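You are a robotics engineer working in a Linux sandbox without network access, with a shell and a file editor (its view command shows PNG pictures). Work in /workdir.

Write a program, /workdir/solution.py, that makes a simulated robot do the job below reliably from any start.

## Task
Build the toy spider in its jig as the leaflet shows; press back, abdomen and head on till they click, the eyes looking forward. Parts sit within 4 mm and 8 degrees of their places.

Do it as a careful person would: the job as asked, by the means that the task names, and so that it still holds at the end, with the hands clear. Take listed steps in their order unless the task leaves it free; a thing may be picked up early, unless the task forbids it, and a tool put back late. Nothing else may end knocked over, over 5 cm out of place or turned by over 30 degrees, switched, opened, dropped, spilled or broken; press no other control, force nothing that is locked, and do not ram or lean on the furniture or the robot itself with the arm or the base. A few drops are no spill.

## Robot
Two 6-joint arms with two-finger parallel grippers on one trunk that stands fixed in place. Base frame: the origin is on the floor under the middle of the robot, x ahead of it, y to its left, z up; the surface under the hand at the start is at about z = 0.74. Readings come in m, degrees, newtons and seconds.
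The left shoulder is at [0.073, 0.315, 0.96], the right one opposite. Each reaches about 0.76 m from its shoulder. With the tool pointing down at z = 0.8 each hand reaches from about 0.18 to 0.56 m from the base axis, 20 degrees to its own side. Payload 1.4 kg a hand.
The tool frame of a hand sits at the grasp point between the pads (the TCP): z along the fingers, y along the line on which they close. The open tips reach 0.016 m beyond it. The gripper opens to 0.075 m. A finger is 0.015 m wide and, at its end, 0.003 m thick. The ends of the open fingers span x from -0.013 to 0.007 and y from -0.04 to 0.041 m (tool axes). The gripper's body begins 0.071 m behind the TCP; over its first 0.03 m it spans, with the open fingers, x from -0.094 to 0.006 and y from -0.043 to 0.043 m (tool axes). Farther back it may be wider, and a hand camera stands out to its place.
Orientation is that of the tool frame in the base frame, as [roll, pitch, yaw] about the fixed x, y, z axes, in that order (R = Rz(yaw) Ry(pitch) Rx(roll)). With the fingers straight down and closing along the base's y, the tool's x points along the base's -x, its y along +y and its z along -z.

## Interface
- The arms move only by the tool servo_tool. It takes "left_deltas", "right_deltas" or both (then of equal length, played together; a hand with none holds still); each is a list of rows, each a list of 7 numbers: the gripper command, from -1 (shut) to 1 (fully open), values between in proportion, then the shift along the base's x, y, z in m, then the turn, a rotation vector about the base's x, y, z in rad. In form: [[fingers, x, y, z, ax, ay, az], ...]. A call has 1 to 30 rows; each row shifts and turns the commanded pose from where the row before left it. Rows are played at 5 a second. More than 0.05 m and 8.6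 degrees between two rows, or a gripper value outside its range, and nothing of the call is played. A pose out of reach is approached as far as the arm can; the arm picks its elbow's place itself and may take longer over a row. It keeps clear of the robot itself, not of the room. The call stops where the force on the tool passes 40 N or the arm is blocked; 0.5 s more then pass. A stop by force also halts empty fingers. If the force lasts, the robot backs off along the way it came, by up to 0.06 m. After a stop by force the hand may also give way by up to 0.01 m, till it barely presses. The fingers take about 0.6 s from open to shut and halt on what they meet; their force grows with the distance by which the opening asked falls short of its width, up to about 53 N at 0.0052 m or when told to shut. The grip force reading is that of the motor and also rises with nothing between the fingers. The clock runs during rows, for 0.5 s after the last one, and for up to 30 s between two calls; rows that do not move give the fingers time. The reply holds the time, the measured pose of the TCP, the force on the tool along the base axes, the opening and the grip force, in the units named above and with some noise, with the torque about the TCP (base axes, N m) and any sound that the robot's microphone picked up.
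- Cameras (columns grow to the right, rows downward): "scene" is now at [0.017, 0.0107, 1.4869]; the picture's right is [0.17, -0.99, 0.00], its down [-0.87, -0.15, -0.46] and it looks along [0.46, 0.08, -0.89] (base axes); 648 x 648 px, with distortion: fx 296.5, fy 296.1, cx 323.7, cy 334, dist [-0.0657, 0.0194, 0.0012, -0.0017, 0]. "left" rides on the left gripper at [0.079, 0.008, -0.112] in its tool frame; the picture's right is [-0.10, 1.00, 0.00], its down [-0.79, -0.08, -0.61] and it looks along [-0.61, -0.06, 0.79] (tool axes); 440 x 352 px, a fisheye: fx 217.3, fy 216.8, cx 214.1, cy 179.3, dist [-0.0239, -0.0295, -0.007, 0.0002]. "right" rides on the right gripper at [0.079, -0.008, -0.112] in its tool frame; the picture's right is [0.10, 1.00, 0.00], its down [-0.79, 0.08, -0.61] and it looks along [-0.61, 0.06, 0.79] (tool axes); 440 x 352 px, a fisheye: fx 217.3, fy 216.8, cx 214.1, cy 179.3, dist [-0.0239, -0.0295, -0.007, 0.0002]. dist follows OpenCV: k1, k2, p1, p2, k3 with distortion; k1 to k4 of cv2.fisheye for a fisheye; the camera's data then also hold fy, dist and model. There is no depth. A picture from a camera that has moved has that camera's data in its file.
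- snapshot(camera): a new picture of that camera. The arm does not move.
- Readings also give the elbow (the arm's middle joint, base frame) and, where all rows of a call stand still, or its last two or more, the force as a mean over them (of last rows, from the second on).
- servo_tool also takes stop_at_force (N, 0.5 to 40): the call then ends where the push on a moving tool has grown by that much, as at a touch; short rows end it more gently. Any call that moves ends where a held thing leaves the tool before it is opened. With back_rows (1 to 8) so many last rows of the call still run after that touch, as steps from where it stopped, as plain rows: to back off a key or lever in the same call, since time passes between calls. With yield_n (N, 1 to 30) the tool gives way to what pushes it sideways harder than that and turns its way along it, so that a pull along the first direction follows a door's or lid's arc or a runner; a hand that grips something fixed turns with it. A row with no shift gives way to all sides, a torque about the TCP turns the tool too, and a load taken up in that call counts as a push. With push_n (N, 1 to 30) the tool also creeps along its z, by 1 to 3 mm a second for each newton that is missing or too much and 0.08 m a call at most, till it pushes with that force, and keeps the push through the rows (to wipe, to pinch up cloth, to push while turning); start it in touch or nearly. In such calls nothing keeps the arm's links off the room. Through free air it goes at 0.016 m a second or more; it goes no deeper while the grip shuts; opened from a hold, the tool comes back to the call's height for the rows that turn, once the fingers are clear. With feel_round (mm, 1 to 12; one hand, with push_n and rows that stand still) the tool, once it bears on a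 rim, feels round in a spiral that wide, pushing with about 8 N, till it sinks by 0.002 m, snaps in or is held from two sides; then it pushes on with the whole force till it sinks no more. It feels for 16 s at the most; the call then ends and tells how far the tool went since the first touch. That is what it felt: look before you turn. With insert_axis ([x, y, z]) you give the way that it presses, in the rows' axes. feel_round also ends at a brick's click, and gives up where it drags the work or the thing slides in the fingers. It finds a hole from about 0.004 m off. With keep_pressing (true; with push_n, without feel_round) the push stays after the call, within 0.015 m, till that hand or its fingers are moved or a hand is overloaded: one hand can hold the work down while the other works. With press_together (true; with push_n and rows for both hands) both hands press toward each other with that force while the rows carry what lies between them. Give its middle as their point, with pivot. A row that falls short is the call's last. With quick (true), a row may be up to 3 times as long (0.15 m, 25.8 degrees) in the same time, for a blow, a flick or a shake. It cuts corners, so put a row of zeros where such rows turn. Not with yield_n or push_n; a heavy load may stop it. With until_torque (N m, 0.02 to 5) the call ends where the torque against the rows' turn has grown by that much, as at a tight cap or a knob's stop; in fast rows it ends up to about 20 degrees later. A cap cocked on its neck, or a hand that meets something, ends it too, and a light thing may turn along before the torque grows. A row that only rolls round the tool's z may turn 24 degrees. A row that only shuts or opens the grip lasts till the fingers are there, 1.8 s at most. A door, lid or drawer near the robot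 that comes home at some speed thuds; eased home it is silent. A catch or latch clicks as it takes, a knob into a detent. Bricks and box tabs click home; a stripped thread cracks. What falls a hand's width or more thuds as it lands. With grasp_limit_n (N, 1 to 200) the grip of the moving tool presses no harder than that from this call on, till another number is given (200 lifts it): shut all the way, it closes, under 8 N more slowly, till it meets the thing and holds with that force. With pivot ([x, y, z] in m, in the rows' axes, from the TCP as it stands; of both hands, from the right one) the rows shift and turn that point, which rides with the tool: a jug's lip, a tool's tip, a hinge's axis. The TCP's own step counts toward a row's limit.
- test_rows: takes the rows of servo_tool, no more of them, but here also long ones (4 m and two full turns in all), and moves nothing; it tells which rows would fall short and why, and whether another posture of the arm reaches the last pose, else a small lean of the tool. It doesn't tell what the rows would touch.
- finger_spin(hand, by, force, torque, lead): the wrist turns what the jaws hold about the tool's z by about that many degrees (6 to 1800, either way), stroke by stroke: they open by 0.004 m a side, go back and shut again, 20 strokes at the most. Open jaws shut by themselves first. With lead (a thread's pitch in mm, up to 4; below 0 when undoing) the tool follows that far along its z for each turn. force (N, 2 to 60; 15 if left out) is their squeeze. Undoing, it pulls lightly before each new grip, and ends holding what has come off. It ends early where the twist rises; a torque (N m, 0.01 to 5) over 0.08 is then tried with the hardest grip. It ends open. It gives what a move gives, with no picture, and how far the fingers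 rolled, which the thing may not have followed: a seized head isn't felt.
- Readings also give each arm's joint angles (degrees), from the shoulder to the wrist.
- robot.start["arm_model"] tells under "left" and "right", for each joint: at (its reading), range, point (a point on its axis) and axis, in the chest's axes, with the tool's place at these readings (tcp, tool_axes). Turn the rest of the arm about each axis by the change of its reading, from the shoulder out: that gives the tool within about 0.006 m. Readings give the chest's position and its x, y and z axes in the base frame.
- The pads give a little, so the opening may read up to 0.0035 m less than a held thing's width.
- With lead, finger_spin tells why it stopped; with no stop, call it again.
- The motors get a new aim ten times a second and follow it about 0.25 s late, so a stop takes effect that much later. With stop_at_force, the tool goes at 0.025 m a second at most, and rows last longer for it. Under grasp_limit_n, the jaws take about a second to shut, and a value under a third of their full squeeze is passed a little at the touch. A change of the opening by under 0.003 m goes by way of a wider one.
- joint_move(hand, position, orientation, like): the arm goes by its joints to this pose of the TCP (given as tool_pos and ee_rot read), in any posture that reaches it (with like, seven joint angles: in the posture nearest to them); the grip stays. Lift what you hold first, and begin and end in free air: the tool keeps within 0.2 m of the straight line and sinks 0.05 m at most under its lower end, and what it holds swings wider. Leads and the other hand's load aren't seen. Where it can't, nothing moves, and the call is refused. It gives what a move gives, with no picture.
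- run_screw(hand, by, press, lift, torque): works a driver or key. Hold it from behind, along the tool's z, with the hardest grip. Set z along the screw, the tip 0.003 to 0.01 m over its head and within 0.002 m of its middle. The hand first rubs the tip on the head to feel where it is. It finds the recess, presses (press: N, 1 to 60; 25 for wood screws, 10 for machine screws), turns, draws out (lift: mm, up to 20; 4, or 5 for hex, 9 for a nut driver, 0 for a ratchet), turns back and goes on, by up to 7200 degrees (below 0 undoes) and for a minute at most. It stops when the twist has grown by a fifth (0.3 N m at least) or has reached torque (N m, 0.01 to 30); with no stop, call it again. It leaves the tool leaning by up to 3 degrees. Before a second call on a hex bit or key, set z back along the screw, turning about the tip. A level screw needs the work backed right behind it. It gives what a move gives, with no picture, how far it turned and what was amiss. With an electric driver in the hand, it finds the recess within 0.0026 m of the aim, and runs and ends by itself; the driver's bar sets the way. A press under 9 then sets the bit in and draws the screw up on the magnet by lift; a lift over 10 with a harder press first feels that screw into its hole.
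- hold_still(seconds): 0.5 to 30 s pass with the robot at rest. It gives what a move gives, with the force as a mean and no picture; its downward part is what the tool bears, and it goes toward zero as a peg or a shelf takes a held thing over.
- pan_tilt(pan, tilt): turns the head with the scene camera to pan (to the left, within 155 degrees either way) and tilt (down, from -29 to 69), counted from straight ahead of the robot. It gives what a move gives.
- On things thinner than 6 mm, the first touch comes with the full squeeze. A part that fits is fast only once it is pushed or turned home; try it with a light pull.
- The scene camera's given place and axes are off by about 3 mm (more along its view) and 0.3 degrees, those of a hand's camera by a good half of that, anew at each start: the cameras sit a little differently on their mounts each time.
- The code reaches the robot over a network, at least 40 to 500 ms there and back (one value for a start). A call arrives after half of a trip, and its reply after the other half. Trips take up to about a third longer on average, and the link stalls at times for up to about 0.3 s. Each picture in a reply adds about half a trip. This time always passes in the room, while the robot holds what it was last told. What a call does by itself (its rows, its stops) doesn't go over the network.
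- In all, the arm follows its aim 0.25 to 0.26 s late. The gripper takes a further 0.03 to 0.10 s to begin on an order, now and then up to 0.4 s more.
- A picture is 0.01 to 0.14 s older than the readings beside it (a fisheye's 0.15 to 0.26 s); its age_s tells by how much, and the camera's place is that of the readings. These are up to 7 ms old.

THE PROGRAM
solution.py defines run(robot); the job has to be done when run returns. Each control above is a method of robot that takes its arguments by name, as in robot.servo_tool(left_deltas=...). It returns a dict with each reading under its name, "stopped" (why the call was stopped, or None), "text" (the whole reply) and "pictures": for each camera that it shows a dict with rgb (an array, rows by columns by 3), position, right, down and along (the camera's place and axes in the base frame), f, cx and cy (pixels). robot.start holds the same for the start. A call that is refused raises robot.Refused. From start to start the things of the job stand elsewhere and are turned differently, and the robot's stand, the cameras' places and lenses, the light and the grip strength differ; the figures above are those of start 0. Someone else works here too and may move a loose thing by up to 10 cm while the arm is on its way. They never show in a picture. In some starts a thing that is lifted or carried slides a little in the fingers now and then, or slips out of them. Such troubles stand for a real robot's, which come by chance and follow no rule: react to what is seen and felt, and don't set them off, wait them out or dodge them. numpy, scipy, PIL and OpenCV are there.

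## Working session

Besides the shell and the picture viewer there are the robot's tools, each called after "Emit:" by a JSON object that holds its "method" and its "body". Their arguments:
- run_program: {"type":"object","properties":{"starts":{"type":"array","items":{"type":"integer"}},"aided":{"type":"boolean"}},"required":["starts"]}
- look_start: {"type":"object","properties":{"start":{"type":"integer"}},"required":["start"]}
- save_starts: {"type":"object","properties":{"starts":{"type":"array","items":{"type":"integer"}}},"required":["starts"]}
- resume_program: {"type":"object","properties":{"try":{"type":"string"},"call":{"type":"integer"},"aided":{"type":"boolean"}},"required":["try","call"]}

Start 0 reads:
t: 0.0
left_tool_pos: [0.2023, 0.5222, 0.9858]
left_ee_rot: [179.6, -0.2, -179.6]
left_force: [0.4, -0.1, 0.4]
left_moment: [0.0, 0.0, -0.02]
left_width: 0.0751
left_grasp_force: 0.0
left_joint angles: [-49.8, 3.7, 0.0, 99.5, 76.6, 90.4, -49.5]
left_elbow: [0.084, 0.3281, 1.2229]
right_tool_pos: [0.3023, -0.3939, 0.9632]
right_ee_rot: [-179.6, 0.0, 179.7]
right_force: [1.5, -0.1, -0.4]
right_moment: [0.01, 0.02, 0.02]
right_width: 0.0751
right_grasp_force: 0.1
right_joint angles: [-18.0, 6.3, 0.0, 101.7, 71.8, 90.4, -17.7]
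right_elbow: [0.1068, -0.315, 1.222]
chest position: [-0.0, 0.0, 0.9598]
chest axes: [[1.0, 0.0004, 0.0], [-0.0004, 1.0, 0.0], [0.0, 0.0, 1.0]]
head pan, tilt: [9.6, 62.3]
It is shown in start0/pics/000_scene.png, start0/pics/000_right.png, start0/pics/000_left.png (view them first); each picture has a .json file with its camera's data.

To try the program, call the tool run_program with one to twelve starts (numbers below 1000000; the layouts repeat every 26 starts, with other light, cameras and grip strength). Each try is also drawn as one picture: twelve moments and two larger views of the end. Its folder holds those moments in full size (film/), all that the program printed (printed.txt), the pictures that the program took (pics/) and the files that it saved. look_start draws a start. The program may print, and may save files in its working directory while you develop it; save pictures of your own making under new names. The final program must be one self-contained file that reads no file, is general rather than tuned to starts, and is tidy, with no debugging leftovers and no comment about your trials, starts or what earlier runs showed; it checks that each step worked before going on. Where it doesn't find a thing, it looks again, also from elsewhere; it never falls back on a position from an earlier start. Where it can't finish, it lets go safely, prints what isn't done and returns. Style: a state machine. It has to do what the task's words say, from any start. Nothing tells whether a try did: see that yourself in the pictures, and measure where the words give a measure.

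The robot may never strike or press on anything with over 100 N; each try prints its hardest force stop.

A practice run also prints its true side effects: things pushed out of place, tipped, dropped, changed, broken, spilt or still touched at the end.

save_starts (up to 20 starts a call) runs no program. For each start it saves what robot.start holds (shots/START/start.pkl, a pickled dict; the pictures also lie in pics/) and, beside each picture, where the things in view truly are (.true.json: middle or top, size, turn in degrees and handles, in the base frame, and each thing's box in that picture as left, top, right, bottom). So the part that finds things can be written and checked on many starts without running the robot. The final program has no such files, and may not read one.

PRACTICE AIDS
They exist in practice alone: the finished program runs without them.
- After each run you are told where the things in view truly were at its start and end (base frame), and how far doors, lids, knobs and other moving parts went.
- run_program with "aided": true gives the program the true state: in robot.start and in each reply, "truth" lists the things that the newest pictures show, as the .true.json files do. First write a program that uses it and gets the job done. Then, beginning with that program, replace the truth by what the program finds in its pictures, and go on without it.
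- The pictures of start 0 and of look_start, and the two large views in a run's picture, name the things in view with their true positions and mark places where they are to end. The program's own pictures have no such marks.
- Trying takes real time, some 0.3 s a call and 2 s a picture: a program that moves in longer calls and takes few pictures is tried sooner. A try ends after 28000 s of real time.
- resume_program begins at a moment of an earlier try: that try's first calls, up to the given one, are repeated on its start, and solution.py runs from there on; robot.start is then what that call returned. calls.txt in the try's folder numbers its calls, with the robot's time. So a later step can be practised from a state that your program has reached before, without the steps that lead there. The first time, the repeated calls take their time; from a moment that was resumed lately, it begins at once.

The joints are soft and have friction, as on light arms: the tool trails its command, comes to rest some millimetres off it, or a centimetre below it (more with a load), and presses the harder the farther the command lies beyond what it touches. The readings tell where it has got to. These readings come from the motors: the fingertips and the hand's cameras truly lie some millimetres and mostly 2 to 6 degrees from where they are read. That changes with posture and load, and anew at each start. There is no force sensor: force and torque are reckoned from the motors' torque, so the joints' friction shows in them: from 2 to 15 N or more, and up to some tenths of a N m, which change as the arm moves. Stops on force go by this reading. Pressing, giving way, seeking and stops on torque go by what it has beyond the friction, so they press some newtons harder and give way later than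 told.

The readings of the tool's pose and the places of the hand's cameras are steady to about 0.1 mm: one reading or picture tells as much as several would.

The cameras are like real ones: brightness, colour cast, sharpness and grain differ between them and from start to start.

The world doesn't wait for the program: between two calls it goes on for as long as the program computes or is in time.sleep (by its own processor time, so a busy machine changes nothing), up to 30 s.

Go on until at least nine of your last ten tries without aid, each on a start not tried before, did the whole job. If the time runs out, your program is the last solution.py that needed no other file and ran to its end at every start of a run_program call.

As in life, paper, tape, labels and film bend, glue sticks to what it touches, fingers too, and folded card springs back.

```bash
cd /workdir; ls -laR . | head -50; for f in start0/pics/*.json; do echo $f; cat $f; echo; done; nproc; free -g; python3 -c "import cv2, scipy, numpy; print(cv2.__version__, scipy.__version__, numpy.__version__)"; pip list 2>/dev/null
```

```text
.:
total 16
drwxr-xr-x  4 agent agent 4096 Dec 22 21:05 .
drwxr-xr-x 22 root  root  4096 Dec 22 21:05 ..
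drwxr-xr-x  2 agent agent 4096 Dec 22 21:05 pics
drwxr-xr-x  3 agent agent 4096 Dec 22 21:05 start0

./pics:
total 8
drwxr-xr-x 2 agent agent 4096 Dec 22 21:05 .
drwxr-xr-x 4 agent agent 4096 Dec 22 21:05 ..

./start0:
total 12
drwxr-xr-x 3 agent agent 4096 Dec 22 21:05 .
drwxr-xr-x 4 agent agent 4096 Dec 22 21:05 ..
drwxr-xr-x 2 agent agent 4096 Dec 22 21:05 pics

./start0/pics:
total 1112
drwxr-xr-x 2 agent agent   4096 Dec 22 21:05 .
drwxr-xr-x 3 agent agent   4096 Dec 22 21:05 ..
-rw-r--r-- 1 agent agent    276 Jan  1  1970 000_left.json
-rw-r--r-- 1 agent agent 238378 Jan  1  1970 000_left.png
-rw-r--r-- 1 agent agent    276 Jan  1  1970 000_right.json
-rw-r--r-- 1 agent agent 225902 Jan  1  1970 000_right.png
-rw-r--r-- 1 agent agent    276 Jan  1  1970 000_scene.json
-rw-r--r-- 1 agent agent 645777 Jan  1  1970 000_scene.png
start0/pics/000_left.json
{"position": [0.1239, 0.5283, 1.0984], "right": [0.0915, 0.9958, 0.0079], "down": [0.7897, -0.0774, 0.6086], "along": [0.6066, -0.0494, -0.7935], "f": 217.3, "cx": 214.1, "cy": 179.3, "fy": 216.8, "dist": [-0.0239, -0.0295, -0.007, 0.0002], "model": "fisheye", "age_s": 0.223}
start0/pics/000_right.json
{"position": [0.2236, -0.4004, 1.0762], "right": [-0.0925, 0.9957, -0.0059], "down": [0.7868, 0.0767, 0.6123], "along": [0.6101, 0.052, -0.7906], "f": 217.3, "cx": 214.1, "cy": 179.3, "fy": 216.8, "dist": [-0.0239, -0.0295, -0.007, 0.0002], "model": "fisheye", "age_s": 0.239}
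start0/pics/000_scene.json
{"position": [0.017, 0.0107, 1.4869], "right": [0.1674, -0.9859, 0.0], "down": [-0.8733, -0.1483, -0.4641], "along": [0.4576, 0.0777, -0.8858], "f": 296.5, "cx": 323.7, "cy": 334.0, "fy": 296.1, "dist": [-0.0657, 0.0194, 0.0012, -0.0017, 0], "model": "radial", "age_s": 0.031}
2
               total        used        free      shared  buff/cache   available
Mem:               3           0           3           0           0           3
Swap:              0           0           0
4.12.0 1.16.1 2.3.5
```

View /workdir/start0/pics/000_scene.png

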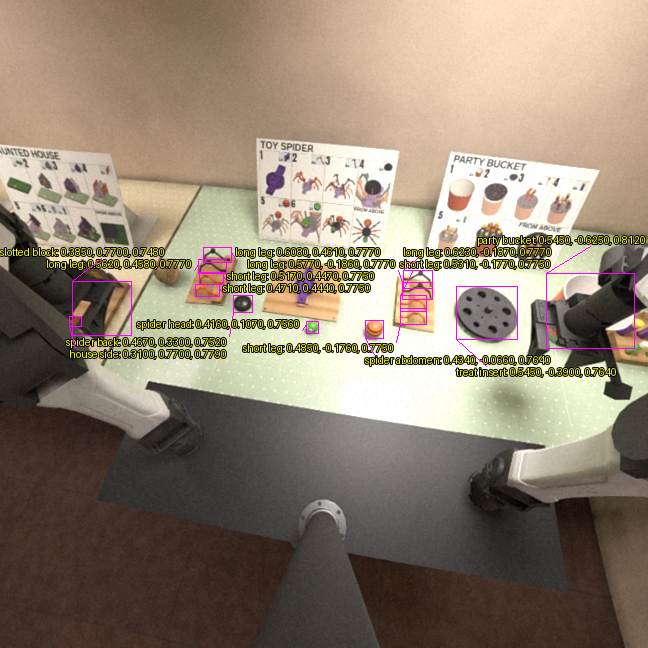

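View /workdir/start0/pics/000_right.png

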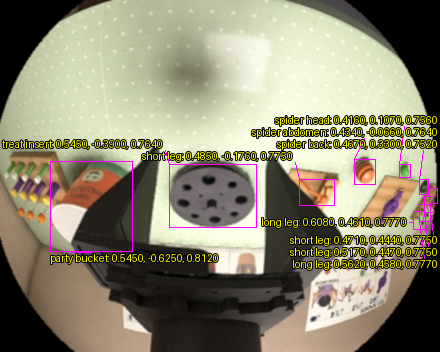

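View /workdir/start0/pics/000_left.png

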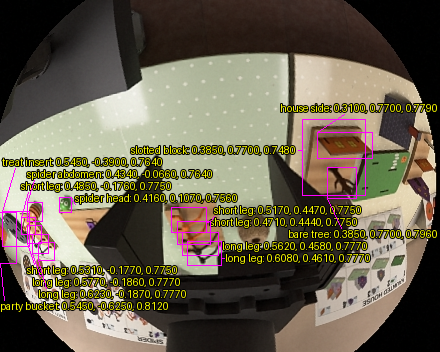

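Emit:
{"method": "save_starts", "body": {"starts": [0,1,2,3,4,5,6,7,8,9,10,11,12]}}

```text
shots/0: start.pkl, pics/000_scene.true.json, pics/000_right.true.json, pics/000_left.true.json
shots/1: start.pkl, pics/000_scene.true.json, pics/000_right.true.json, pics/000_left.true.json
shots/2: start.pkl, pics/000_scene.true.json, pics/000_right.true.json, pics/000_left.true.json
shots/3: start.pkl, pics/000_scene.true.json, pics/000_right.true.json, pics/000_left.true.json
shots/4: start.pkl, pics/000_scene.true.json, pics/000_right.true.json, pics/000_left.true.json
shots/5: start.pkl, pics/000_scene.true.json, pics/000_right.true.json, pics/000_left.true.json
shots/6: start.pkl, pics/000_scene.true.json, pics/000_right.true.json, pics/000_left.true.json
shots/7: start.pkl, pics/000_scene.true.json, pics/000_right.true.json, pics/000_left.true.json
shots/8: start.pkl, pics/000_scene.true.json, pics/000_right.true.json, pics/000_left.true.json
shots/9: start.pkl, pics/000_scene.true.json, pics/000_right.true.json, pics/000_left.true.json
shots/10: start.pkl, pics/000_scene.true.json, pics/000_right.true.json, pics/000_left.true.json
shots/11: start.pkl, pics/000_scene.true.json, pics/000_right.true.json, pics/000_left.true.json
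shots/12: start.pkl, pics/000_scene.true.json, pics/000_right.true.json, pics/000_left.true.json
```

```bash
cd /workdir; ls -R shots/0; cat shots/0/pics/000_scene.true.json; echo; python3 -c "
import pickle
d=pickle.load(open('shots/0/start.pkl','rb'))
for k,v in d.items():
    if k=='pictures':
        for c,p in v.items(): print(c,{a:(b if a!='rgb' else b.shape) for a,b in p.items()})
    else: print(k,':',v)
"
```

```text
shots/0:
pics
start.pkl

shots/0/pics:
000_left.json
000_left.png
000_left.true.json
000_right.json
000_right.png
000_right.true.json
000_scene.json
000_scene.png
000_scene.true.json
{"time_s": 0.0, "things": [{"name": "short leg", "centre": [0.471, 0.444, 0.775], "size": [0.08, 0.012, 0.06], "yaw": 93.0, "tilt": 0, "foot_top_z": [0.745, 0.806], "box": [195, 284, 219, 296]}, {"name": "short leg", "centre": [0.517, 0.447, 0.775], "size": [0.08, 0.012, 0.06], "yaw": 93.0, "tilt": 0, "foot_top_z": [0.745, 0.806], "box": [199, 272, 223, 284]}, {"name": "long leg", "centre": [0.562, 0.458, 0.777], "size": [0.096, 0.012, 0.064], "yaw": 93.0, "tilt": 0, "foot_top_z": [0.745, 0.81], "box": [198, 259, 226, 273]}, {"name": "long leg", "centre": [0.608, 0.461, 0.777], "size": [0.096, 0.012, 0.064], "yaw": 93.0, "tilt": 0, "foot_top_z": [0.745, 0.81], "box": [203, 247, 231, 262]}, {"name": "short leg", "centre": [0.485, -0.176, 0.775], "size": [0.08, 0.012, 0.06], "yaw": -91.0, "tilt": 0, "foot_top_z": [0.745, 0.806], "box": [400, 308, 426, 324]}, {"name": "short leg", "centre": [0.531, -0.177, 0.775], "size": [0.08, 0.012, 0.06], "yaw": -91.0, "tilt": 0, "foot_top_z": [0.745, 0.806], "box": [400, 295, 426, 311]}, {"name": "long leg", "centre": [0.577, -0.186, 0.777], "size": [0.096, 0.012, 0.064], "yaw": -91.0, "tilt": 0, "foot_top_z": [0.745, 0.81], "box":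 [402, 282, 432, 299]}, {"name": "long leg", "centre": [0.623, -0.187, 0.777], "size": [0.096, 0.012, 0.064], "yaw": -91.0, "tilt": 0, "foot_top_z": [0.745, 0.81], "box": [403, 270, 432, 288]}, {"name": "spider back", "centre": [0.467, 0.33, 0.752], "size": [0.056, 0.056, 0.024], "yaw": 90.0, "tilt": 0, "foot_top_z": [0.74, 0.764], "box": [233, 295, 252, 312]}, {"name": "spider abdomen", "centre": [0.434, -0.066, 0.764], "size": [0.05, 0.05, 0.048], "yaw": 64.0, "tilt": 0, "foot_top_z": [0.74, 0.788], "box": [365, 320, 383, 338]}, {"name": "spider head", "centre": [0.416, 0.107, 0.756], "size": [0.034, 0.034, 0.033], "yaw": -125.0, "tilt": 0, "foot_top_z": [0.74, 0.773], "box": [306, 321, 318, 333]}, {"name": "treat insert", "centre": [0.545, -0.39, 0.764], "size": [0.178, 0.178, 0.049], "yaw": -80.0, "tilt": 0, "foot_top_z": [0.74, 0.789], "box": [456, 286, 517, 339]}, {"name": "house side", "centre": [0.31, 0.77, 0.779], "size": [0.102, 0.004, 0.07], "yaw": -90.0, "tilt": 0, "foot_top_z": [0.744, 0.814], "box": [69, 316, 81, 326]}, {"name": "bare tree", "centre": [0.385, 0.77, 0.796], "size": [0.052, 0.004, 0.104], "yaw": -90.0, "tilt": 0, "foot_top_z": [0.744, 0.848]}, {"name": "party bucket", "centre": [0.545, -0.625, 0.812], "size": [0.174, 0.174, 0.144], "yaw": -180.0, "tilt": 0, "foot_top_z": [0.74, 0.884], "box": [546, 273, 634, 348]}, {"name": "slotted block", "centre": [0.385, 0.77, 0.748], "size": [0.122, 0.19, 0.016], "yaw": -90.0, "tilt": 0, "foot_top_z": [0.74, 0.756], "box": [72, 281, 131, 335]}]}
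stopped : None
text : t: 0.0
left_tool_pos: [0.2023, 0.5222, 0.9858]
left_ee_rot: [179.6, -0.2, -179.6]
left_force: [0.4, -0.1, 0.4]
left_moment: [0.0, 0.0, -0.02]
left_width: 0.0751
left_grasp_force: 0.0
left_joint angles: [-49.8, 3.7, 0.0, 99.5, 76.6, 90.4, -49.5]
left_elbow: [0.084, 0.3281, 1.2229]
right_tool_pos: [0.3023, -0.3939, 0.9632]
right_ee_rot: [-179.6, 0.0, 179.7]
right_force: [1.5, -0.1, -0.4]
right_moment: [0.01, 0.02, 0.02]
right_width: 0.0751
right_grasp_force: 0.1
right_joint angles: [-18.0, 6.3, 0.0, 101.7, 71.8, 90.4, -17.7]
right_elbow: [0.1068, -0.315, 1.222]
chest position: [-0.0, 0.0, 0.9598]
chest axes: [[1.0, 0.0004, 0.0], [-0.0004, 1.0, 0.0], [0.0, 0.0, 1.0]]
head pan, tilt: [9.6, 62.3]
t : 0.0
left_tool_pos : [0.2023, 0.5222, 0.9858]
left_ee_rot : [179.6, -0.2, -179.6]
left_force : [0.4, -0.1, 0.4]
left_moment : [0.0, 0.0, -0.02]
left_width : 0.0751
left_grasp_force : 0.0
left_joint angles : [-49.8, 3.7, 0.0, 99.5, 76.6, 90.4, -49.5]
left_elbow : [0.084, 0.3281, 1.2229]
right_tool_pos : [0.3023, -0.3939, 0.9632]
right_ee_rot : [-179.6, 0.0, 179.7]
right_force : [1.5, -0.1, -0.4]
right_moment : [0.01, 0.02, 0.02]
right_width : 0.0751
right_grasp_force : 0.1
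right_joint angles : [-18.0, 6.3, 0.0, 101.7, 71.8, 90.4, -17.7]
right_elbow : [0.1068, -0.315, 1.222]
chest position : [-0.0, 0.0, 0.9598]
chest axes : [[1.0, 0.0004, 0.0], [-0.0004, 1.0, 0.0], [0.0, 0.0, 1.0]]
head pan, tilt : [9.6, 62.3]
scene {'position': array([0.017 , 0.0107, 1.4869]), 'right': array([ 0.1674, -0.9859,  0.    ]), 'down': array([-0.8733, -0.1483, -0.4641]), 'along': array([ 0.4576,  0.0777, -0.8858]), 'f': 296.5, 'cx': 323.7, 'cy': 334.0, 'fy': 296.1, 'dist': array([-0.0657,  0.0194,  0.0012, -0.0017,  0.    ]), 'model': 'radial', 'age_s': 0.031, 'rgb': (648, 648, 3)}
right {'position': array([ 0.2236, -0.4004,  1.0762]), 'right': array([-0.0925,  0.9957, -0.0059]), 'down': array([0.7868, 0.0767, 0.6123]), 'along': array([ 0.6101,  0.052 , -0.7906]), 'f': 217.3, 'cx': 214.1, 'cy': 179.3, 'fy': 216.8, 'dist': array([-0.0239, -0.0295, -0.007 ,  0.0002]), 'model': 'fisheye', 'age_s': 0.239, 'rgb': (352, 440, 3)}
left {'position': array([0.1239, 0.5283, 1.0984]), 'right': array([0.0915, 0.9958, 0.0079]), 'down': array([ 0.7897, -0.0774,  0.6086]), 'along': array([ 0.6066, -0.0494, -0.7935]), 'f': 217.3, 'cx': 214.1, 'cy': 179.3, 'fy': 216.8, 'dist': array([-0.0239, -0.0295, -0.007 ,  0.0002]), 'model': 'fisheye', 'age_s': 0.223, 'rgb': (352, 440, 3)}
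arm_model : {'left': {'at': [-49.79, 3.75, 0.0, 99.49, 76.59, 90.45, -49.45], 'range': [[-148.0, 173.0], [-88.0, 118.0], [0.0, 0.0], [2.0, 175.0], [-88.0, 88.0], [2.0, 178.0], [-118.0, 118.0]], 'point': [[0.06, 0.3, -0.0409], [0.0729, 0.3153, 0.0], [0.0729, 0.3153, 0.0], [0.0841, 0.3284, 0.2634], [0.2469, 0.521, 0.2658], [0.2726, 0.5514, 0.1919], [0.2469, 0.5215, 0.1565]], 'axis': [[0.0, 0.0, -1.0], [-0.7636, 0.6456, 0.0], [0.0, 0.0, 0.0], [-0.7636, 0.6456, 0.0], [-0.7636, 0.6456, 0.0], [0.6456, 0.7636, 0.0031], [0.004, -0.0074, 1.0]], 'slides': [False, False, False, False, False, False, False], 'tcp': [0.2024, 0.5222, 0.0256], 'tool_axes': [[-1.0, -0.0059, 0.0039], [-0.0059, 1.0, 0.0075], [-0.004, 0.0074, -1.0]]}, 'right': {'at': [-18.03, 6.33, 0.0, 101.74, 71.79, 90.36, -17.72], 'range': [[-148.0, 173.0], [-88.0, 118.0], [0.0, 0.0], [2.0, 175.0], [-88.0, 88.0], [2.0, 178.0], [-118.0, 118.0]], 'point': [[0.06, -0.3, -0.0409], [0.079, -0.3062, 0.0], [0.079, -0.3062, 0.0], [0.1067, -0.3152, 0.2624], [0.3459, -0.393, 0.2435], [0.3836, -0.4053, 0.1696], [0.3461, -0.3933, 0.1342]], 'axis': [[0.0, 0.0, 1.0], [0.3095, 0.9509, 0.0], [0.0, 0.0, 0.0], [0.3095, 0.9509, 0.0], [0.3095, 0.9509, 0.0], [-0.9509, 0.3095, -0.0025], [0.0004, -0.0068, -1.0]], 'slides': [False, False, False, False, False, False, False], 'tcp': [0.3021, -0.394, 0.0032], 'tool_axes': [[-1.0, 0.0054, -0.0004], [0.0054, 1.0, -0.0068], [0.0004, -0.0068, -1.0]]}}
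```

Emit:
{"method": "save_starts", "body": {"starts": [13,14,15,16,17,18,19,20,21,22,23,24,25]}}

```text
shots/13: start.pkl, pics/000_scene.true.json, pics/000_right.true.json, pics/000_left.true.json
shots/14: start.pkl, pics/000_scene.true.json, pics/000_right.true.json, pics/000_left.true.json
shots/15: start.pkl, pics/000_scene.true.json, pics/000_right.true.json, pics/000_left.true.json
shots/16: start.pkl, pics/000_scene.true.json, pics/000_right.true.json, pics/000_left.true.json
shots/17: start.pkl, pics/000_scene.true.json, pics/000_right.true.json, pics/000_left.true.json
shots/18: start.pkl, pics/000_scene.true.json, pics/000_right.true.json, pics/000_left.true.json
shots/19: start.pkl, pics/000_scene.true.json, pics/000_right.true.json, pics/000_left.true.json
shots/20: start.pkl, pics/000_scene.true.json, pics/000_right.true.json, pics/000_left.true.json
shots/21: start.pkl, pics/000_scene.true.json, pics/000_right.true.json, pics/000_left.true.json
shots/22: start.pkl, pics/000_scene.true.json, pics/000_right.true.json, pics/000_left.true.json
shots/23: start.pkl, pics/000_scene.true.json, pics/000_right.true.json, pics/000_left.true.json
shots/24: start.pkl, pics/000_scene.true.json, pics/000_right.true.json, pics/000_left.true.json
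shots/25: start.pkl, pics/000_scene.true.json, pics/000_right.true.json, pics/000_left.true.json
```

```bash
cd /workdir; mkdir -p v; python3 -c "
import pickle, cv2, numpy as np, json
from PIL import Image
d=pickle.load(open('shots/0/start.pkl','rb'))
im=d['pictures']['scene']['rgb']
c=im[125:355,170:450]
Image.fromarray(cv2.resize(c,None,fx=5,fy=5,interpolation=cv2.INTER_CUBIC)).save('v/a.png')
for s in range(26):
    t=json.load(open(f'shots/{s}/pics/000_scene.true.json'))['things']
    d=pickle.load(open(f'shots/{s}/start.pkl','rb'))
    print(s, d['head pan, tilt'], d['left_tool_pos'], d['right_tool_pos'], d['chest position'])
    print('   ',[(x['name'][:1]+x['name'].split()[1][0],*x['centre'][:2],x['yaw']) for x in t if 'leg' in x['name'] or 'spider' in x['name']])
"
```

```text
0 [9.6, 62.3] [0.2023, 0.5222, 0.9858] [0.3023, -0.3939, 0.9632] [-0.0, 0.0, 0.9598]
    [('sl', 0.471, 0.444, 93.0), ('sl', 0.517, 0.447, 93.0), ('ll', 0.562, 0.458, 93.0), ('ll', 0.608, 0.461, 93.0), ('sl', 0.485, -0.176, -91.0), ('sl', 0.531, -0.177, -91.0), ('ll', 0.577, -0.186, -91.0), ('ll', 0.623, -0.187, -91.0), ('sb', 0.467, 0.33, 90.0), ('sa', 0.434, -0.066, 64.0), ('sh', 0.416, 0.107, -125.0)]
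1 [4.6, 60.4] [0.2595, 0.4634, 0.9607] [0.2601, -0.4584, 1.0029] [-0.0001, 0.0002, 0.96]
    [('sl', 0.522, 0.242, 86.0), ('sl', 0.568, 0.239, 86.0), ('ll', 0.615, 0.244, 86.0), ('ll', 0.661, 0.242, 86.0), ('sl', 0.381, -0.242, -84.0), ('sl', 0.427, -0.237, -84.0), ('ll', 0.473, -0.24, -84.0), ('ll', 0.519, -0.235, -84.0), ('sb', 0.702, 0.072, 125.0), ('sa', 0.68, -0.224, -76.0), ('sh', 0.359, -0.061, 128.0)]
2 [-9.5, 56.5] [0.3237, 0.0873, 0.9641] [0.2345, -0.4946, 0.964] [0.0001, -0.0, 0.9599]
    [('sl', 0.335, 0.186, 91.0), ('sl', 0.381, 0.187, 91.0), ('ll', 0.427, 0.196, 91.0), ('ll', 0.473, 0.197, 91.0), ('sl', 0.415, -0.35, -52.0), ('sl', 0.451, -0.322, -52.0), ('ll', 0.492, -0.3, -52.0), ('ll', 0.529, -0.272, -52.0), ('sb', 0.301, 0.026, -113.0), ('sa', 0.321, -0.122, -2.0), ('sh', 0.482, -0.172, 2.0), ('lb', 0.404, 0.191, -89.0), ('sb', 0.509, -0.045, -90.0), ('lb', 0.472, -0.311, -52.0)]
3 [-11.4, 53.5] [0.2731, 0.4428, 0.962] [0.3037, -0.1387, 0.9641] [0.0001, 0.0001, 0.96]
    [('sl', 0.368, 0.17, 88.0), ('sl', 0.414, 0.169, 88.0), ('ll', 0.46, 0.175, 88.0), ('ll', 0.506, 0.174, 88.0), ('sl', 0.473, -0.318, -96.0), ('sl', 0.519, -0.323, -96.0), ('ll', 0.564, -0.335, -96.0), ('ll', 0.609, -0.34, -96.0), ('sb', 0.318, 0.006, 62.0), ('sa', 0.34, -0.192, -77.0), ('sh', 0.641, 0.053, 146.0)]
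4 [7.7, 57.9] [0.2091, 0.5133, 0.9639] [0.2729, -0.0307, 0.9642] [0.0, -0.0, 0.9601]
    [('sl', 0.328, 0.427, 81.0), ('sl', 0.374, 0.42, 81.0), ('ll', 0.42, 0.421, 81.0), ('ll', 0.466, 0.414, 81.0), ('sl', 0.334, -0.188, -71.0), ('sl', 0.378, -0.173, -71.0), ('ll', 0.424, -0.165, -71.0), ('ll', 0.467, -0.15, -71.0), ('sb', 0.682, 0.371, 88.0), ('sa', 0.355, 0.011, -154.0), ('sh', 0.631, -0.075, 142.0), ('lb', 0.401, -0.169, -71.0), ('lb', 0.397, 0.42, -99.0)]
5 [3.1, 59.7] [0.2809, 0.1799, 1.0201] [0.2762, -0.4416, 0.9825] [0.0, 0.0001, 0.9598]
    [('sl', 0.487, 0.413, 70.0), ('sl', 0.53, 0.397, 70.0), ('ll', 0.576, 0.389, 70.0), ('ll', 0.619, 0.373, 70.0), ('sl', 0.466, -0.229, -94.0), ('sl', 0.512, -0.233, -94.0), ('ll', 0.557, -0.244, -94.0), ('ll', 0.603, -0.248, -94.0), ('sb', 0.619, -0.051, 139.0), ('sa', 0.522, -0.084, -40.0), ('sh', 0.318, -0.018, 144.0), ('sb', 0.509, 0.105, -90.0), ('lb', 0.535, -0.239, -94.0), ('lb', 0.553, 0.393, -110.0)]
6 [-4.2, 60.3] [0.2531, 0.4671, 1.0029] [0.2657, -0.4526, 1.0189] [0.0002, -0.0, 0.96]
    [('sl', 0.31, 0.199, 90.0), ('sl', 0.356, 0.199, 90.0), ('ll', 0.402, 0.207, 90.0), ('ll', 0.448, 0.207, 90.0), ('sl', 0.536, -0.223, -72.0), ('sl', 0.58, -0.209, -72.0), ('ll', 0.626, -0.203, -72.0), ('ll', 0.67, -0.189, -72.0), ('sb', 0.673, -0.032, -70.0), ('sa', 0.424, -0.383, 155.0), ('sh', 0.562, 0.188, -11.0)]
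7 [5.2, 55.9] [0.3066, 0.248, 1.0111] [0.2877, -0.4189, 0.9621] [-0.0001, 0.0001, 0.9599]
    [('sl', 0.318, 0.344, 91.0), ('sl', 0.364, 0.345, 91.0), ('ll', 0.41, 0.354, 91.0), ('ll', 0.456, 0.355, 91.0), ('sl', 0.502, -0.162, -75.0), ('sl', 0.547, -0.15, -75.0), ('ll', 0.593, -0.146, -75.0), ('ll', 0.638, -0.134, -75.0), ('sb', 0.763, 0.356, 102.0), ('sa', 0.655, 0.08, 87.0), ('sh', 0.399, -0.157, -149.0), ('lb', 0.387, 0.35, -89.0), ('sb', 0.509, 0.105, -90.0)]
8 [-7.5, 64.8] [0.271, 0.4512, 1.0104] [0.2513, -0.4745, 0.9968] [0.0, 0.0001, 0.9602]
    [('sl', 0.544, 0.242, 81.0), ('sl', 0.59, 0.235, 81.0), ('ll', 0.636, 0.235, 81.0), ('ll', 0.682, 0.228, 81.0), ('sl', 0.412, -0.294, -86.0), ('sl', 0.458, -0.29, -86.0), ('ll', 0.505, -0.295, -86.0), ('ll', 0.551, -0.292, -86.0), ('sb', 0.347, 0.158, 24.0), ('sa', 0.406, -0.167, 139.0), ('sh', 0.675, -0.269, 144.0)]
9 [-3.9, 66.3] [0.2622, 0.4596, 0.9631] [0.2594, -0.4645, 0.9636] [0.0001, -0.0001, 0.9599]
    [('sl', 0.464, 0.296, 87.0), ('sl', 0.51, 0.294, 87.0), ('ll', 0.556, 0.299, 87.0), ('ll', 0.602, 0.297, 87.0), ('sl', 0.454, -0.304, -86.0), ('sl', 0.5, -0.3, -86.0), ('ll', 0.547, -0.305, -86.0), ('ll', 0.593, -0.301, -86.0), ('sb', 0.541, 0.166, 172.0), ('sa', 0.357, -0.144, 3.0), ('sh', 0.511, -0.197, 91.0)]
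10 [1.1, 59.7] [0.3074, 0.129, 0.9642] [0.2558, -0.4643, 1.0042] [0.0001, 0.0001, 0.9599]
    [('sl', 0.425, 0.307, 86.0), ('sl', 0.471, 0.304, 86.0), ('ll', 0.518, 0.309, 86.0), ('ll', 0.563, 0.307, 86.0), ('sl', 0.544, -0.29, -68.0), ('sl', 0.586, -0.272, -68.0), ('ll', 0.632, -0.262, -68.0), ('ll', 0.674, -0.245, -68.0), ('sb', 0.414, -0.008, 85.0), ('sa', 0.622, -0.128, -71.0), ('sh', 0.445, -0.189, 113.0), ('lb', 0.494, 0.307, -94.0), ('sb', 0.608, 0.055, -90.0)]
11 [3.5, 67.0] [0.2619, 0.4606, 0.9625] [0.2584, -0.4608, 1.0169] [-0.0001, -0.0, 0.96]
    [('sl', 0.421, 0.246, 100.0), ('sl', 0.466, 0.254, 100.0), ('ll', 0.51, 0.27, 100.0), ('ll', 0.555, 0.278, 100.0), ('sl', 0.462, -0.269, -105.0), ('sl', 0.507, -0.281, -105.0), ('ll', 0.549, -0.301, -105.0), ('ll', 0.593, -0.313, -105.0), ('sb', 0.343, -0.021, 77.0), ('sa', 0.501, -0.148, 39.0), ('sh', 0.413, 0.051, -92.0)]
12 [12.3, 65.6] [0.2185, 0.5077, 0.9634] [0.2913, -0.4096, 0.99] [-0.0, 0.0001, 0.9601]
    [('sl', 0.386, 0.381, 85.0), ('sl', 0.432, 0.377, 85.0), ('ll', 0.479, 0.381, 85.0), ('ll', 0.524, 0.377, 85.0), ('sl', 0.493, -0.209, -71.0), ('sl', 0.536, -0.194, -71.0), ('ll', 0.583, -0.187, -71.0), ('ll', 0.626, -0.172, -71.0), ('sb', 0.609, 0.278, 108.0), ('sa', 0.307, -0.094, 58.0), ('sh', 0.355, 0.078, 90.0)]
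13 [10.0, 59.1] [0.2921, 0.2676, 0.9638] [0.2725, -0.0132, 0.9643] [-0.0001, -0.0001, 0.96]
    [('sl', 0.511, 0.381, 97.0), ('sl', 0.556, 0.387, 97.0), ('ll', 0.601, 0.401, 97.0), ('ll', 0.646, 0.407, 97.0), ('sl', 0.321, -0.129, -119.0), ('sl', 0.361, -0.151, -119.0), ('ll', 0.398, -0.18, -119.0), ('ll', 0.438, -0.202, -119.0), ('sb', 0.348, 0.258, 148.0), ('sa', 0.374, 0.001, 39.0), ('sh', 0.296, 0.087, 144.0), ('lb', 0.379, -0.166, -119.0), ('sb', 0.509, 0.155, -90.0), ('lb', 0.578, 0.394, -83.0)]
14 [2.1, 68.8] [0.265, 0.585, 0.9627] [0.2939, -0.4082, 0.9631] [-0.0002, -0.0001, 0.96]
    [('sl', 0.366, 0.395, 88.0), ('sl', 0.412, 0.394, 88.0), ('ll', 0.458, 0.401, 88.0), ('ll', 0.504, 0.4, 88.0), ('sl', 0.466, -0.185, -111.0), ('sl', 0.509, -0.201, -111.0), ('ll', 0.549, -0.226, -111.0), ('ll', 0.592, -0.242, -111.0), ('sb', 0.583, 0.355, 19.0), ('sa', 0.243, 0.02, -8.0), ('sh', 0.358, -0.017, -51.0)]
15 [-5.0, 58.6] [0.2753, 0.4399, 0.9885] [0.2432, -0.4802, 0.9883] [0.0001, -0.0001, 0.9598]
    [('sl', 0.381, 0.192, 103.0), ('sl', 0.426, 0.202, 103.0), ('ll', 0.469, 0.22, 103.0), ('ll', 0.514, 0.231, 103.0), ('sl', 0.431, -0.285, -91.0), ('sl', 0.477, -0.286, -91.0), ('ll', 0.523, -0.295, -91.0), ('ll', 0.569, -0.296, -91.0), ('sb', 0.648, 0.074, -164.0), ('sa', 0.717, -0.302, -122.0), ('sh', 0.308, -0.242, -6.0)]
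16 [8.2, 60.7] [0.3274, 0.2222, 0.964] [0.2732, -0.0137, 0.9643] [-0.0001, -0.0001, 0.96]
    [('sl', 0.32, 0.351, 56.0), ('sl', 0.358, 0.325, 56.0), ('ll', 0.401, 0.306, 56.0), ('ll', 0.439, 0.281, 56.0), ('sl', 0.302, -0.152, -105.0), ('sl', 0.347, -0.163, -105.0), ('ll', 0.389, -0.183, -105.0), ('ll', 0.434, -0.194, -105.0), ('sb', 0.36, 0.153, 151.0), ('sa', 0.575, -0.113, 128.0), ('sh', 0.534, 0.223, 59.0), ('lb', 0.379, 0.316, -124.0), ('lb', 0.368, -0.173, -105.0), ('sb', 0.509, 0.055, -90.0)]
17 [9.1, 56.0] [0.3025, 0.1408, 1.018] [0.2756, -0.444, 0.9629] [0.0001, -0.0002, 0.9599]
    [('sl', 0.387, 0.354, 91.0), ('sl', 0.433, 0.355, 91.0), ('ll', 0.479, 0.364, 91.0), ('ll', 0.525, 0.365, 91.0), ('sl', 0.433, -0.215, -89.0), ('sl', 0.479, -0.215, -89.0), ('ll', 0.526, -0.222, -89.0), ('ll', 0.572, -0.221, -89.0), ('sb', 0.62, 0.228, 85.0), ('sa', 0.518, -0.11, -7.0), ('sh', 0.71, -0.217, 88.0), ('lb', 0.456, 0.359, -89.0), ('sb', 0.559, 0.055, -90.0), ('lb', 0.502, -0.218, -89.0)]
18 [6.8, 53.6] [0.2589, 0.4695, 0.9639] [0.2645, -0.4583, 0.9629] [0.0001, -0.0, 0.9599]
    [('sl', 0.465, 0.312, 82.0), ('sl', 0.51, 0.305, 82.0), ('ll', 0.557, 0.307, 82.0), ('ll', 0.603, 0.3, 82.0), ('sl', 0.499, -0.259, -93.0), ('sl', 0.545, -0.261, -93.0), ('ll', 0.59, -0.272, -93.0), ('ll', 0.636, -0.275, -93.0), ('sb', 0.494, 0.183, -165.0), ('sa', 0.747, -0.162, 89.0), ('sh', 0.291, -0.203, 155.0)]
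19 [3.5, 62.9] [0.2608, 0.4635, 0.9634] [0.26, -0.4596, 1.0181] [0.0, 0.0, 0.96]
    [('sl', 0.437, 0.298, 93.0), ('sl', 0.483, 0.301, 93.0), ('ll', 0.528, 0.311, 93.0), ('ll', 0.574, 0.314, 93.0), ('sl', 0.492, -0.299, -109.0), ('sl', 0.536, -0.314, -109.0), ('ll', 0.577, -0.337, -109.0), ('ll', 0.62, -0.352, -109.0), ('sb', 0.573, 0.172, 83.0), ('sa', 0.335, -0.04, -143.0), ('sh', 0.229, -0.143, -14.0)]
20 [5.5, 59.5] [0.2155, 0.508, 0.9636] [0.2949, -0.4077, 0.9632] [0.0001, -0.0, 0.96]
    [('sl', 0.379, 0.4, 93.0), ('sl', 0.425, 0.403, 93.0), ('ll', 0.471, 0.413, 93.0), ('ll', 0.517, 0.415, 93.0), ('sl', 0.477, -0.174, -77.0), ('sl', 0.522, -0.164, -77.0), ('ll', 0.569, -0.161, -77.0), ('ll', 0.613, -0.151, -77.0), ('sb', 0.537, 0.286, -22.0), ('sa', 0.325, -0.062, -104.0), ('sh', 0.652, 0.034, -84.0)]
21 [-10.9, 54.6] [0.2818, 0.428, 0.9611] [0.3289, -0.2195, 0.9642] [-0.0002, 0.0, 0.96]
    [('sl', 0.477, 0.206, 66.0), ('sl', 0.519, 0.188, 66.0), ('ll', 0.565, 0.177, 66.0), ('ll', 0.607, 0.158, 66.0), ('sl', 0.361, -0.373, -54.0), ('sl', 0.398, -0.345, -54.0), ('ll', 0.44, -0.325, -54.0), ('ll', 0.477, -0.298, -54.0), ('sb', 0.389, -0.155, -49.0), ('sa', 0.676, -0.214, -132.0), ('sh', 0.696, -0.028, 165.0), ('lb', 0.419, -0.335, -54.0)]
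22 [0.4, 60.5] [0.2652, 0.0639, 0.9644] [0.2392, -0.4897, 0.9639] [0.0001, 0.0, 0.9598]
    [('sl', 0.322, 0.261, 77.0), ('sl', 0.367, 0.251, 77.0), ('ll', 0.414, 0.248, 77.0), ('ll', 0.459, 0.238, 77.0), ('sl', 0.454, -0.299, -80.0), ('sl', 0.499, -0.29, -80.0), ('ll', 0.546, -0.29, -80.0), ('ll', 0.591, -0.282, -80.0), ('sb', 0.642, -0.032, -6.0), ('sa', 0.305, -0.149, 80.0), ('sh', 0.258, -0.252, -91.0), ('lb', 0.39, 0.25, -103.0), ('sb', 0.509, -0.045, -90.0), ('lb', 0.523, -0.29, -80.0)]
23 [10.4, 50.7] [0.2462, 0.4778, 0.9638] [0.2731, -0.4434, 1.0234] [0.0001, 0.0002, 0.9599]
    [('sl', 0.436, 0.296, 71.0), ('sl', 0.48, 0.28, 71.0), ('ll', 0.526, 0.273, 71.0), ('ll', 0.569, 0.257, 71.0), ('sl', 0.421, -0.169, -121.0), ('sl', 0.461, -0.193, -121.0), ('ll', 0.496, -0.224, -121.0), ('ll', 0.535, -0.247, -121.0), ('sb', 0.708, 0.121, 162.0), ('sa', 0.693, -0.145, 60.0), ('sh', 0.713, -0.017, -161.0)]
24 [-1.5, 48.5] [0.3217, 0.0884, 0.9641] [0.2513, -0.4726, 0.9633] [-0.0001, 0.0001, 0.9601]
    [('sl', 0.398, 0.208, 126.0), ('sl', 0.435, 0.235, 126.0), ('ll', 0.468, 0.268, 126.0), ('ll', 0.505, 0.295, 126.0), ('sl', 0.492, -0.264, -79.0), ('sl', 0.537, -0.256, -79.0), ('ll', 0.584, -0.255, -79.0), ('ll', 0.629, -0.246, -79.0), ('sb', 0.689, 0.142, 58.0), ('sa', 0.352, -0.016, -18.0), ('sh', 0.355, -0.306, -171.0), ('lb', 0.452, 0.251, -54.0), ('sb', 0.559, 0.005, -90.0), ('lb', 0.56, -0.255, -79.0)]
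25 [5.4, 52.4] [0.3029, 0.1403, 0.9641] [0.2682, -0.4546, 0.9623] [-0.0001, -0.0003, 0.96]
    [('sl', 0.388, 0.296, 96.0), ('sl', 0.433, 0.3, 96.0), ('ll', 0.478, 0.313, 96.0), ('ll', 0.524, 0.318, 96.0), ('sl', 0.404, -0.228, -89.0), ('sl', 0.45, -0.227, -89.0), ('ll', 0.497, -0.234, -89.0), ('ll', 0.543, -0.233, -89.0), ('sb', 0.547, 0.178, -123.0), ('sa', 0.737, -0.269, 5.0), ('sh', 0.688, -0.183, -165.0), ('lb', 0.456, 0.307, -84.0), ('sb', 0.508, 0.005, -90.0), ('lb', 0.473, -0.231, -89.0)]
```

View /workdir/v/a.png

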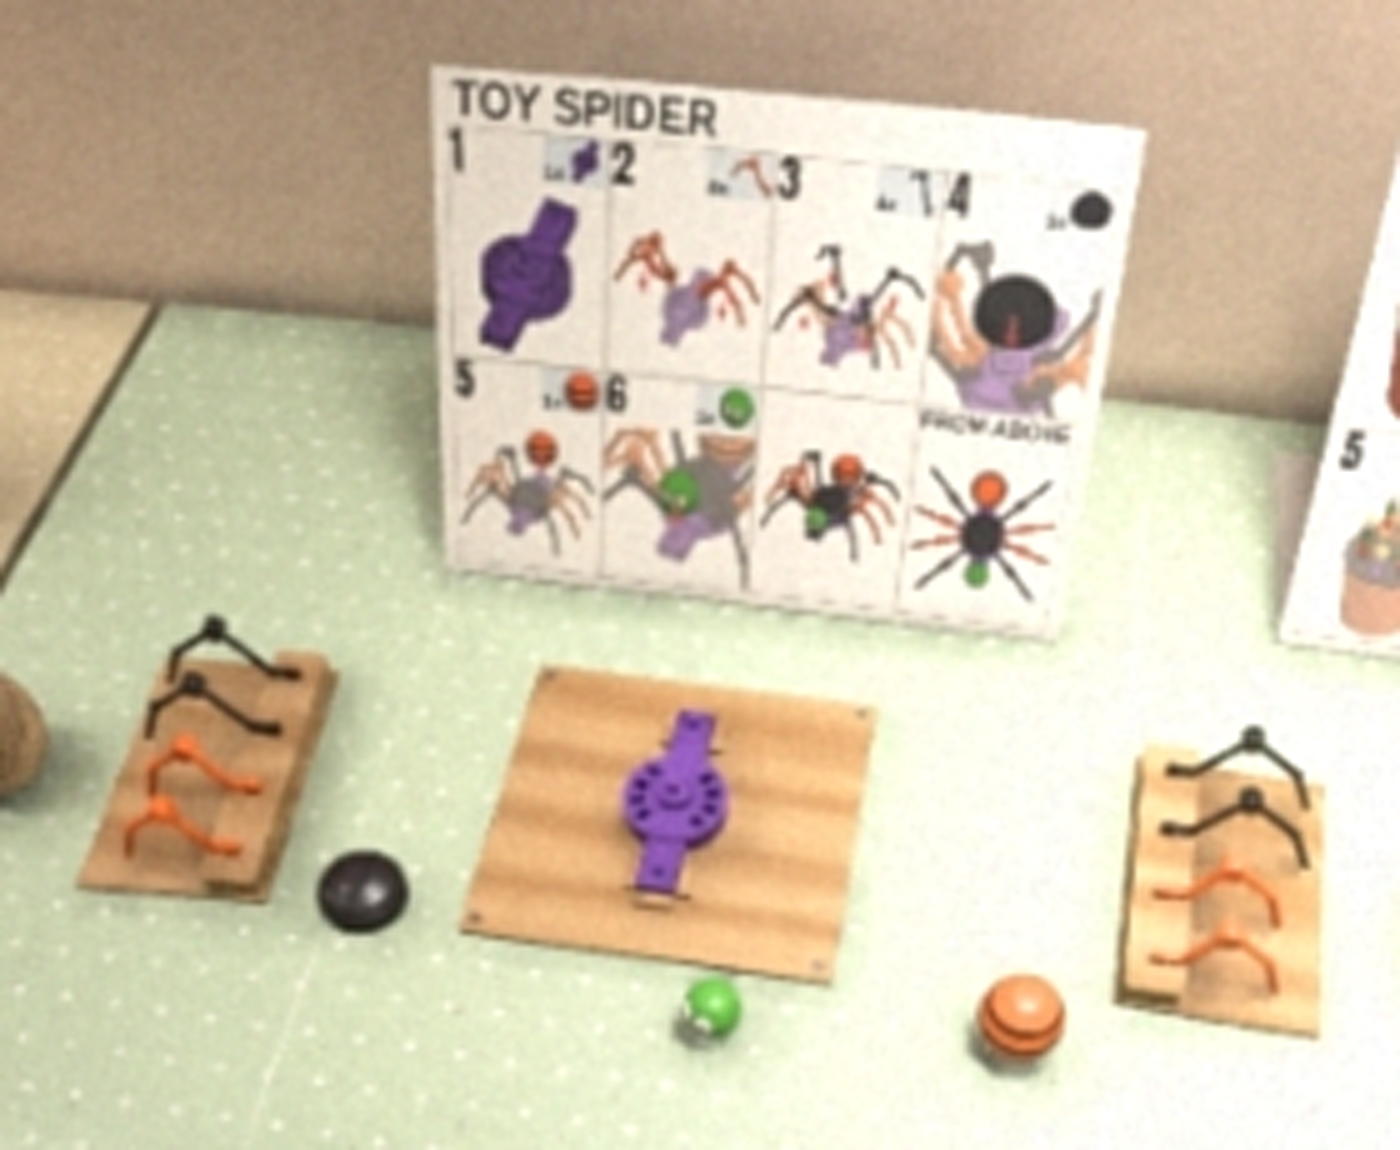

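```bash
cd /workdir; python3 -c "
import pickle, cv2, numpy as np, json
from PIL import Image
ims=[]
for s in range(26):
    d=pickle.load(open(f'shots/{s}/start.pkl','rb'))
    im=d['pictures']['scene']['rgb'].copy()
    tilt=d['head pan, tilt'][1]
    y0=int(170+(62-tilt)*5.2)
    c=im[y0:y0+240,130:520].copy()
    cv2.putText(c,str(s),(5,20),0,0.7,(255,0,0),2)
    ims.append(c)
ims+= [ims[0]*0]*2
g=np.vstack([np.hstack(ims[i*4:i*4+4]) for i in range(7)])
Image.fromarray(g).save('v/a.png')
for x in json.load(open('shots/2/pics/000_scene.true.json'))['things']: print(x)
"
```

```text
{'name': 'short leg', 'centre': [0.335, 0.186, 0.775], 'size': [0.08, 0.012, 0.06], 'yaw': 91.0, 'tilt': 0, 'foot_top_z': [0.745, 0.806], 'box': [188, 408, 225, 426]}
{'name': 'short leg', 'centre': [0.381, 0.187, 0.775], 'size': [0.08, 0.012, 0.06], 'yaw': 91.0, 'tilt': 0, 'foot_top_z': [0.745, 0.806], 'box': [189, 393, 224, 405]}
{'name': 'long leg', 'centre': [0.427, 0.196, 0.777], 'size': [0.096, 0.012, 0.064], 'yaw': 91.0, 'tilt': 0, 'foot_top_z': [0.745, 0.81], 'box': [182, 370, 223, 388]}
{'name': 'long leg', 'centre': [0.473, 0.197, 0.777], 'size': [0.096, 0.012, 0.064], 'yaw': 91.0, 'tilt': 0, 'foot_top_z': [0.745, 0.81], 'box': [182, 357, 223, 370]}
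{'name': 'short leg', 'centre': [0.415, -0.35, 0.775], 'size': [0.08, 0.012, 0.06], 'yaw': -52.0, 'tilt': 0, 'foot_top_z': [0.745, 0.806], 'box': [430, 339, 450, 363]}
{'name': 'short leg', 'centre': [0.451, -0.322, 0.775], 'size': [0.08, 0.012, 0.06], 'yaw': -52.0, 'tilt': 0, 'foot_top_z': [0.745, 0.806], 'box': [414, 328, 434, 351]}
{'name': 'long leg', 'centre': [0.492, -0.3, 0.777], 'size': [0.096, 0.012, 0.064], 'yaw': -52.0, 'tilt': 0, 'foot_top_z': [0.745, 0.81], 'box': [398, 314, 422, 339]}
{'name': 'long leg', 'centre': [0.529, -0.272, 0.777], 'size': [0.096, 0.012, 0.064], 'yaw': -52.0, 'tilt': 0, 'foot_top_z': [0.745, 0.81], 'box': [383, 303, 407, 329]}
{'name': 'spider back', 'centre': [0.301, 0.026, 0.752], 'size': [0.056, 0.056, 0.024], 'yaw': -113.0, 'tilt': 0, 'foot_top_z': [0.74, 0.764], 'box': [271, 413, 298, 440]}
{'name': 'spider abdomen', 'centre': [0.321, -0.122, 0.764], 'size': [0.05, 0.05, 0.048], 'yaw': -2.0, 'tilt': 0, 'foot_top_z': [0.74, 0.788], 'box': [341, 391, 365, 416]}
{'name': 'spider head', 'centre': [0.482, -0.172, 0.756], 'size': [0.034, 0.034, 0.033], 'yaw': 2.0, 'tilt': 0, 'foot_top_z': [0.74, 0.773], 'box': [352, 331, 368, 346]}
{'name': 'leg block', 'centre': [0.404, 0.191, 0.751], 'size': [0.12, 0.184, 0.022], 'yaw': -89.0, 'tilt': 0, 'foot_top_z': [0.74, 0.762], 'box': [177, 351, 236, 439]}
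{'name': 'spider belly', 'centre': [0.509, -0.045, 0.762], 'size': [0.064, 0.137, 0.032], 'yaw': -90.0, 'tilt': 0, 'foot_top_z': [0.746, 0.778], 'box': [291, 314, 319, 363]}
{'name': 'ball of twine', 'centre': [0.465, 0.334, 0.776], 'size': [0.074, 0.074, 0.072], 'yaw': -60.0, 'tilt': 0, 'foot_top_z': [0.74, 0.812], 'box': [118, 353, 156, 389]}
{'name': 'treat insert', 'centre': [0.495, -0.59, 0.764], 'size': [0.178, 0.178, 0.049], 'yaw': -80.0, 'tilt': 0, 'foot_top_z': [0.74, 0.789], 'box': [485, 283, 554, 341]}
{'name': 'leg block', 'centre': [0.472, -0.311, 0.751], 'size': [0.12, 0.184, 0.022], 'yaw': -52.0, 'tilt': 0, 'foot_top_z': [0.74, 0.762], 'box': [371, 302, 461, 377]}
```

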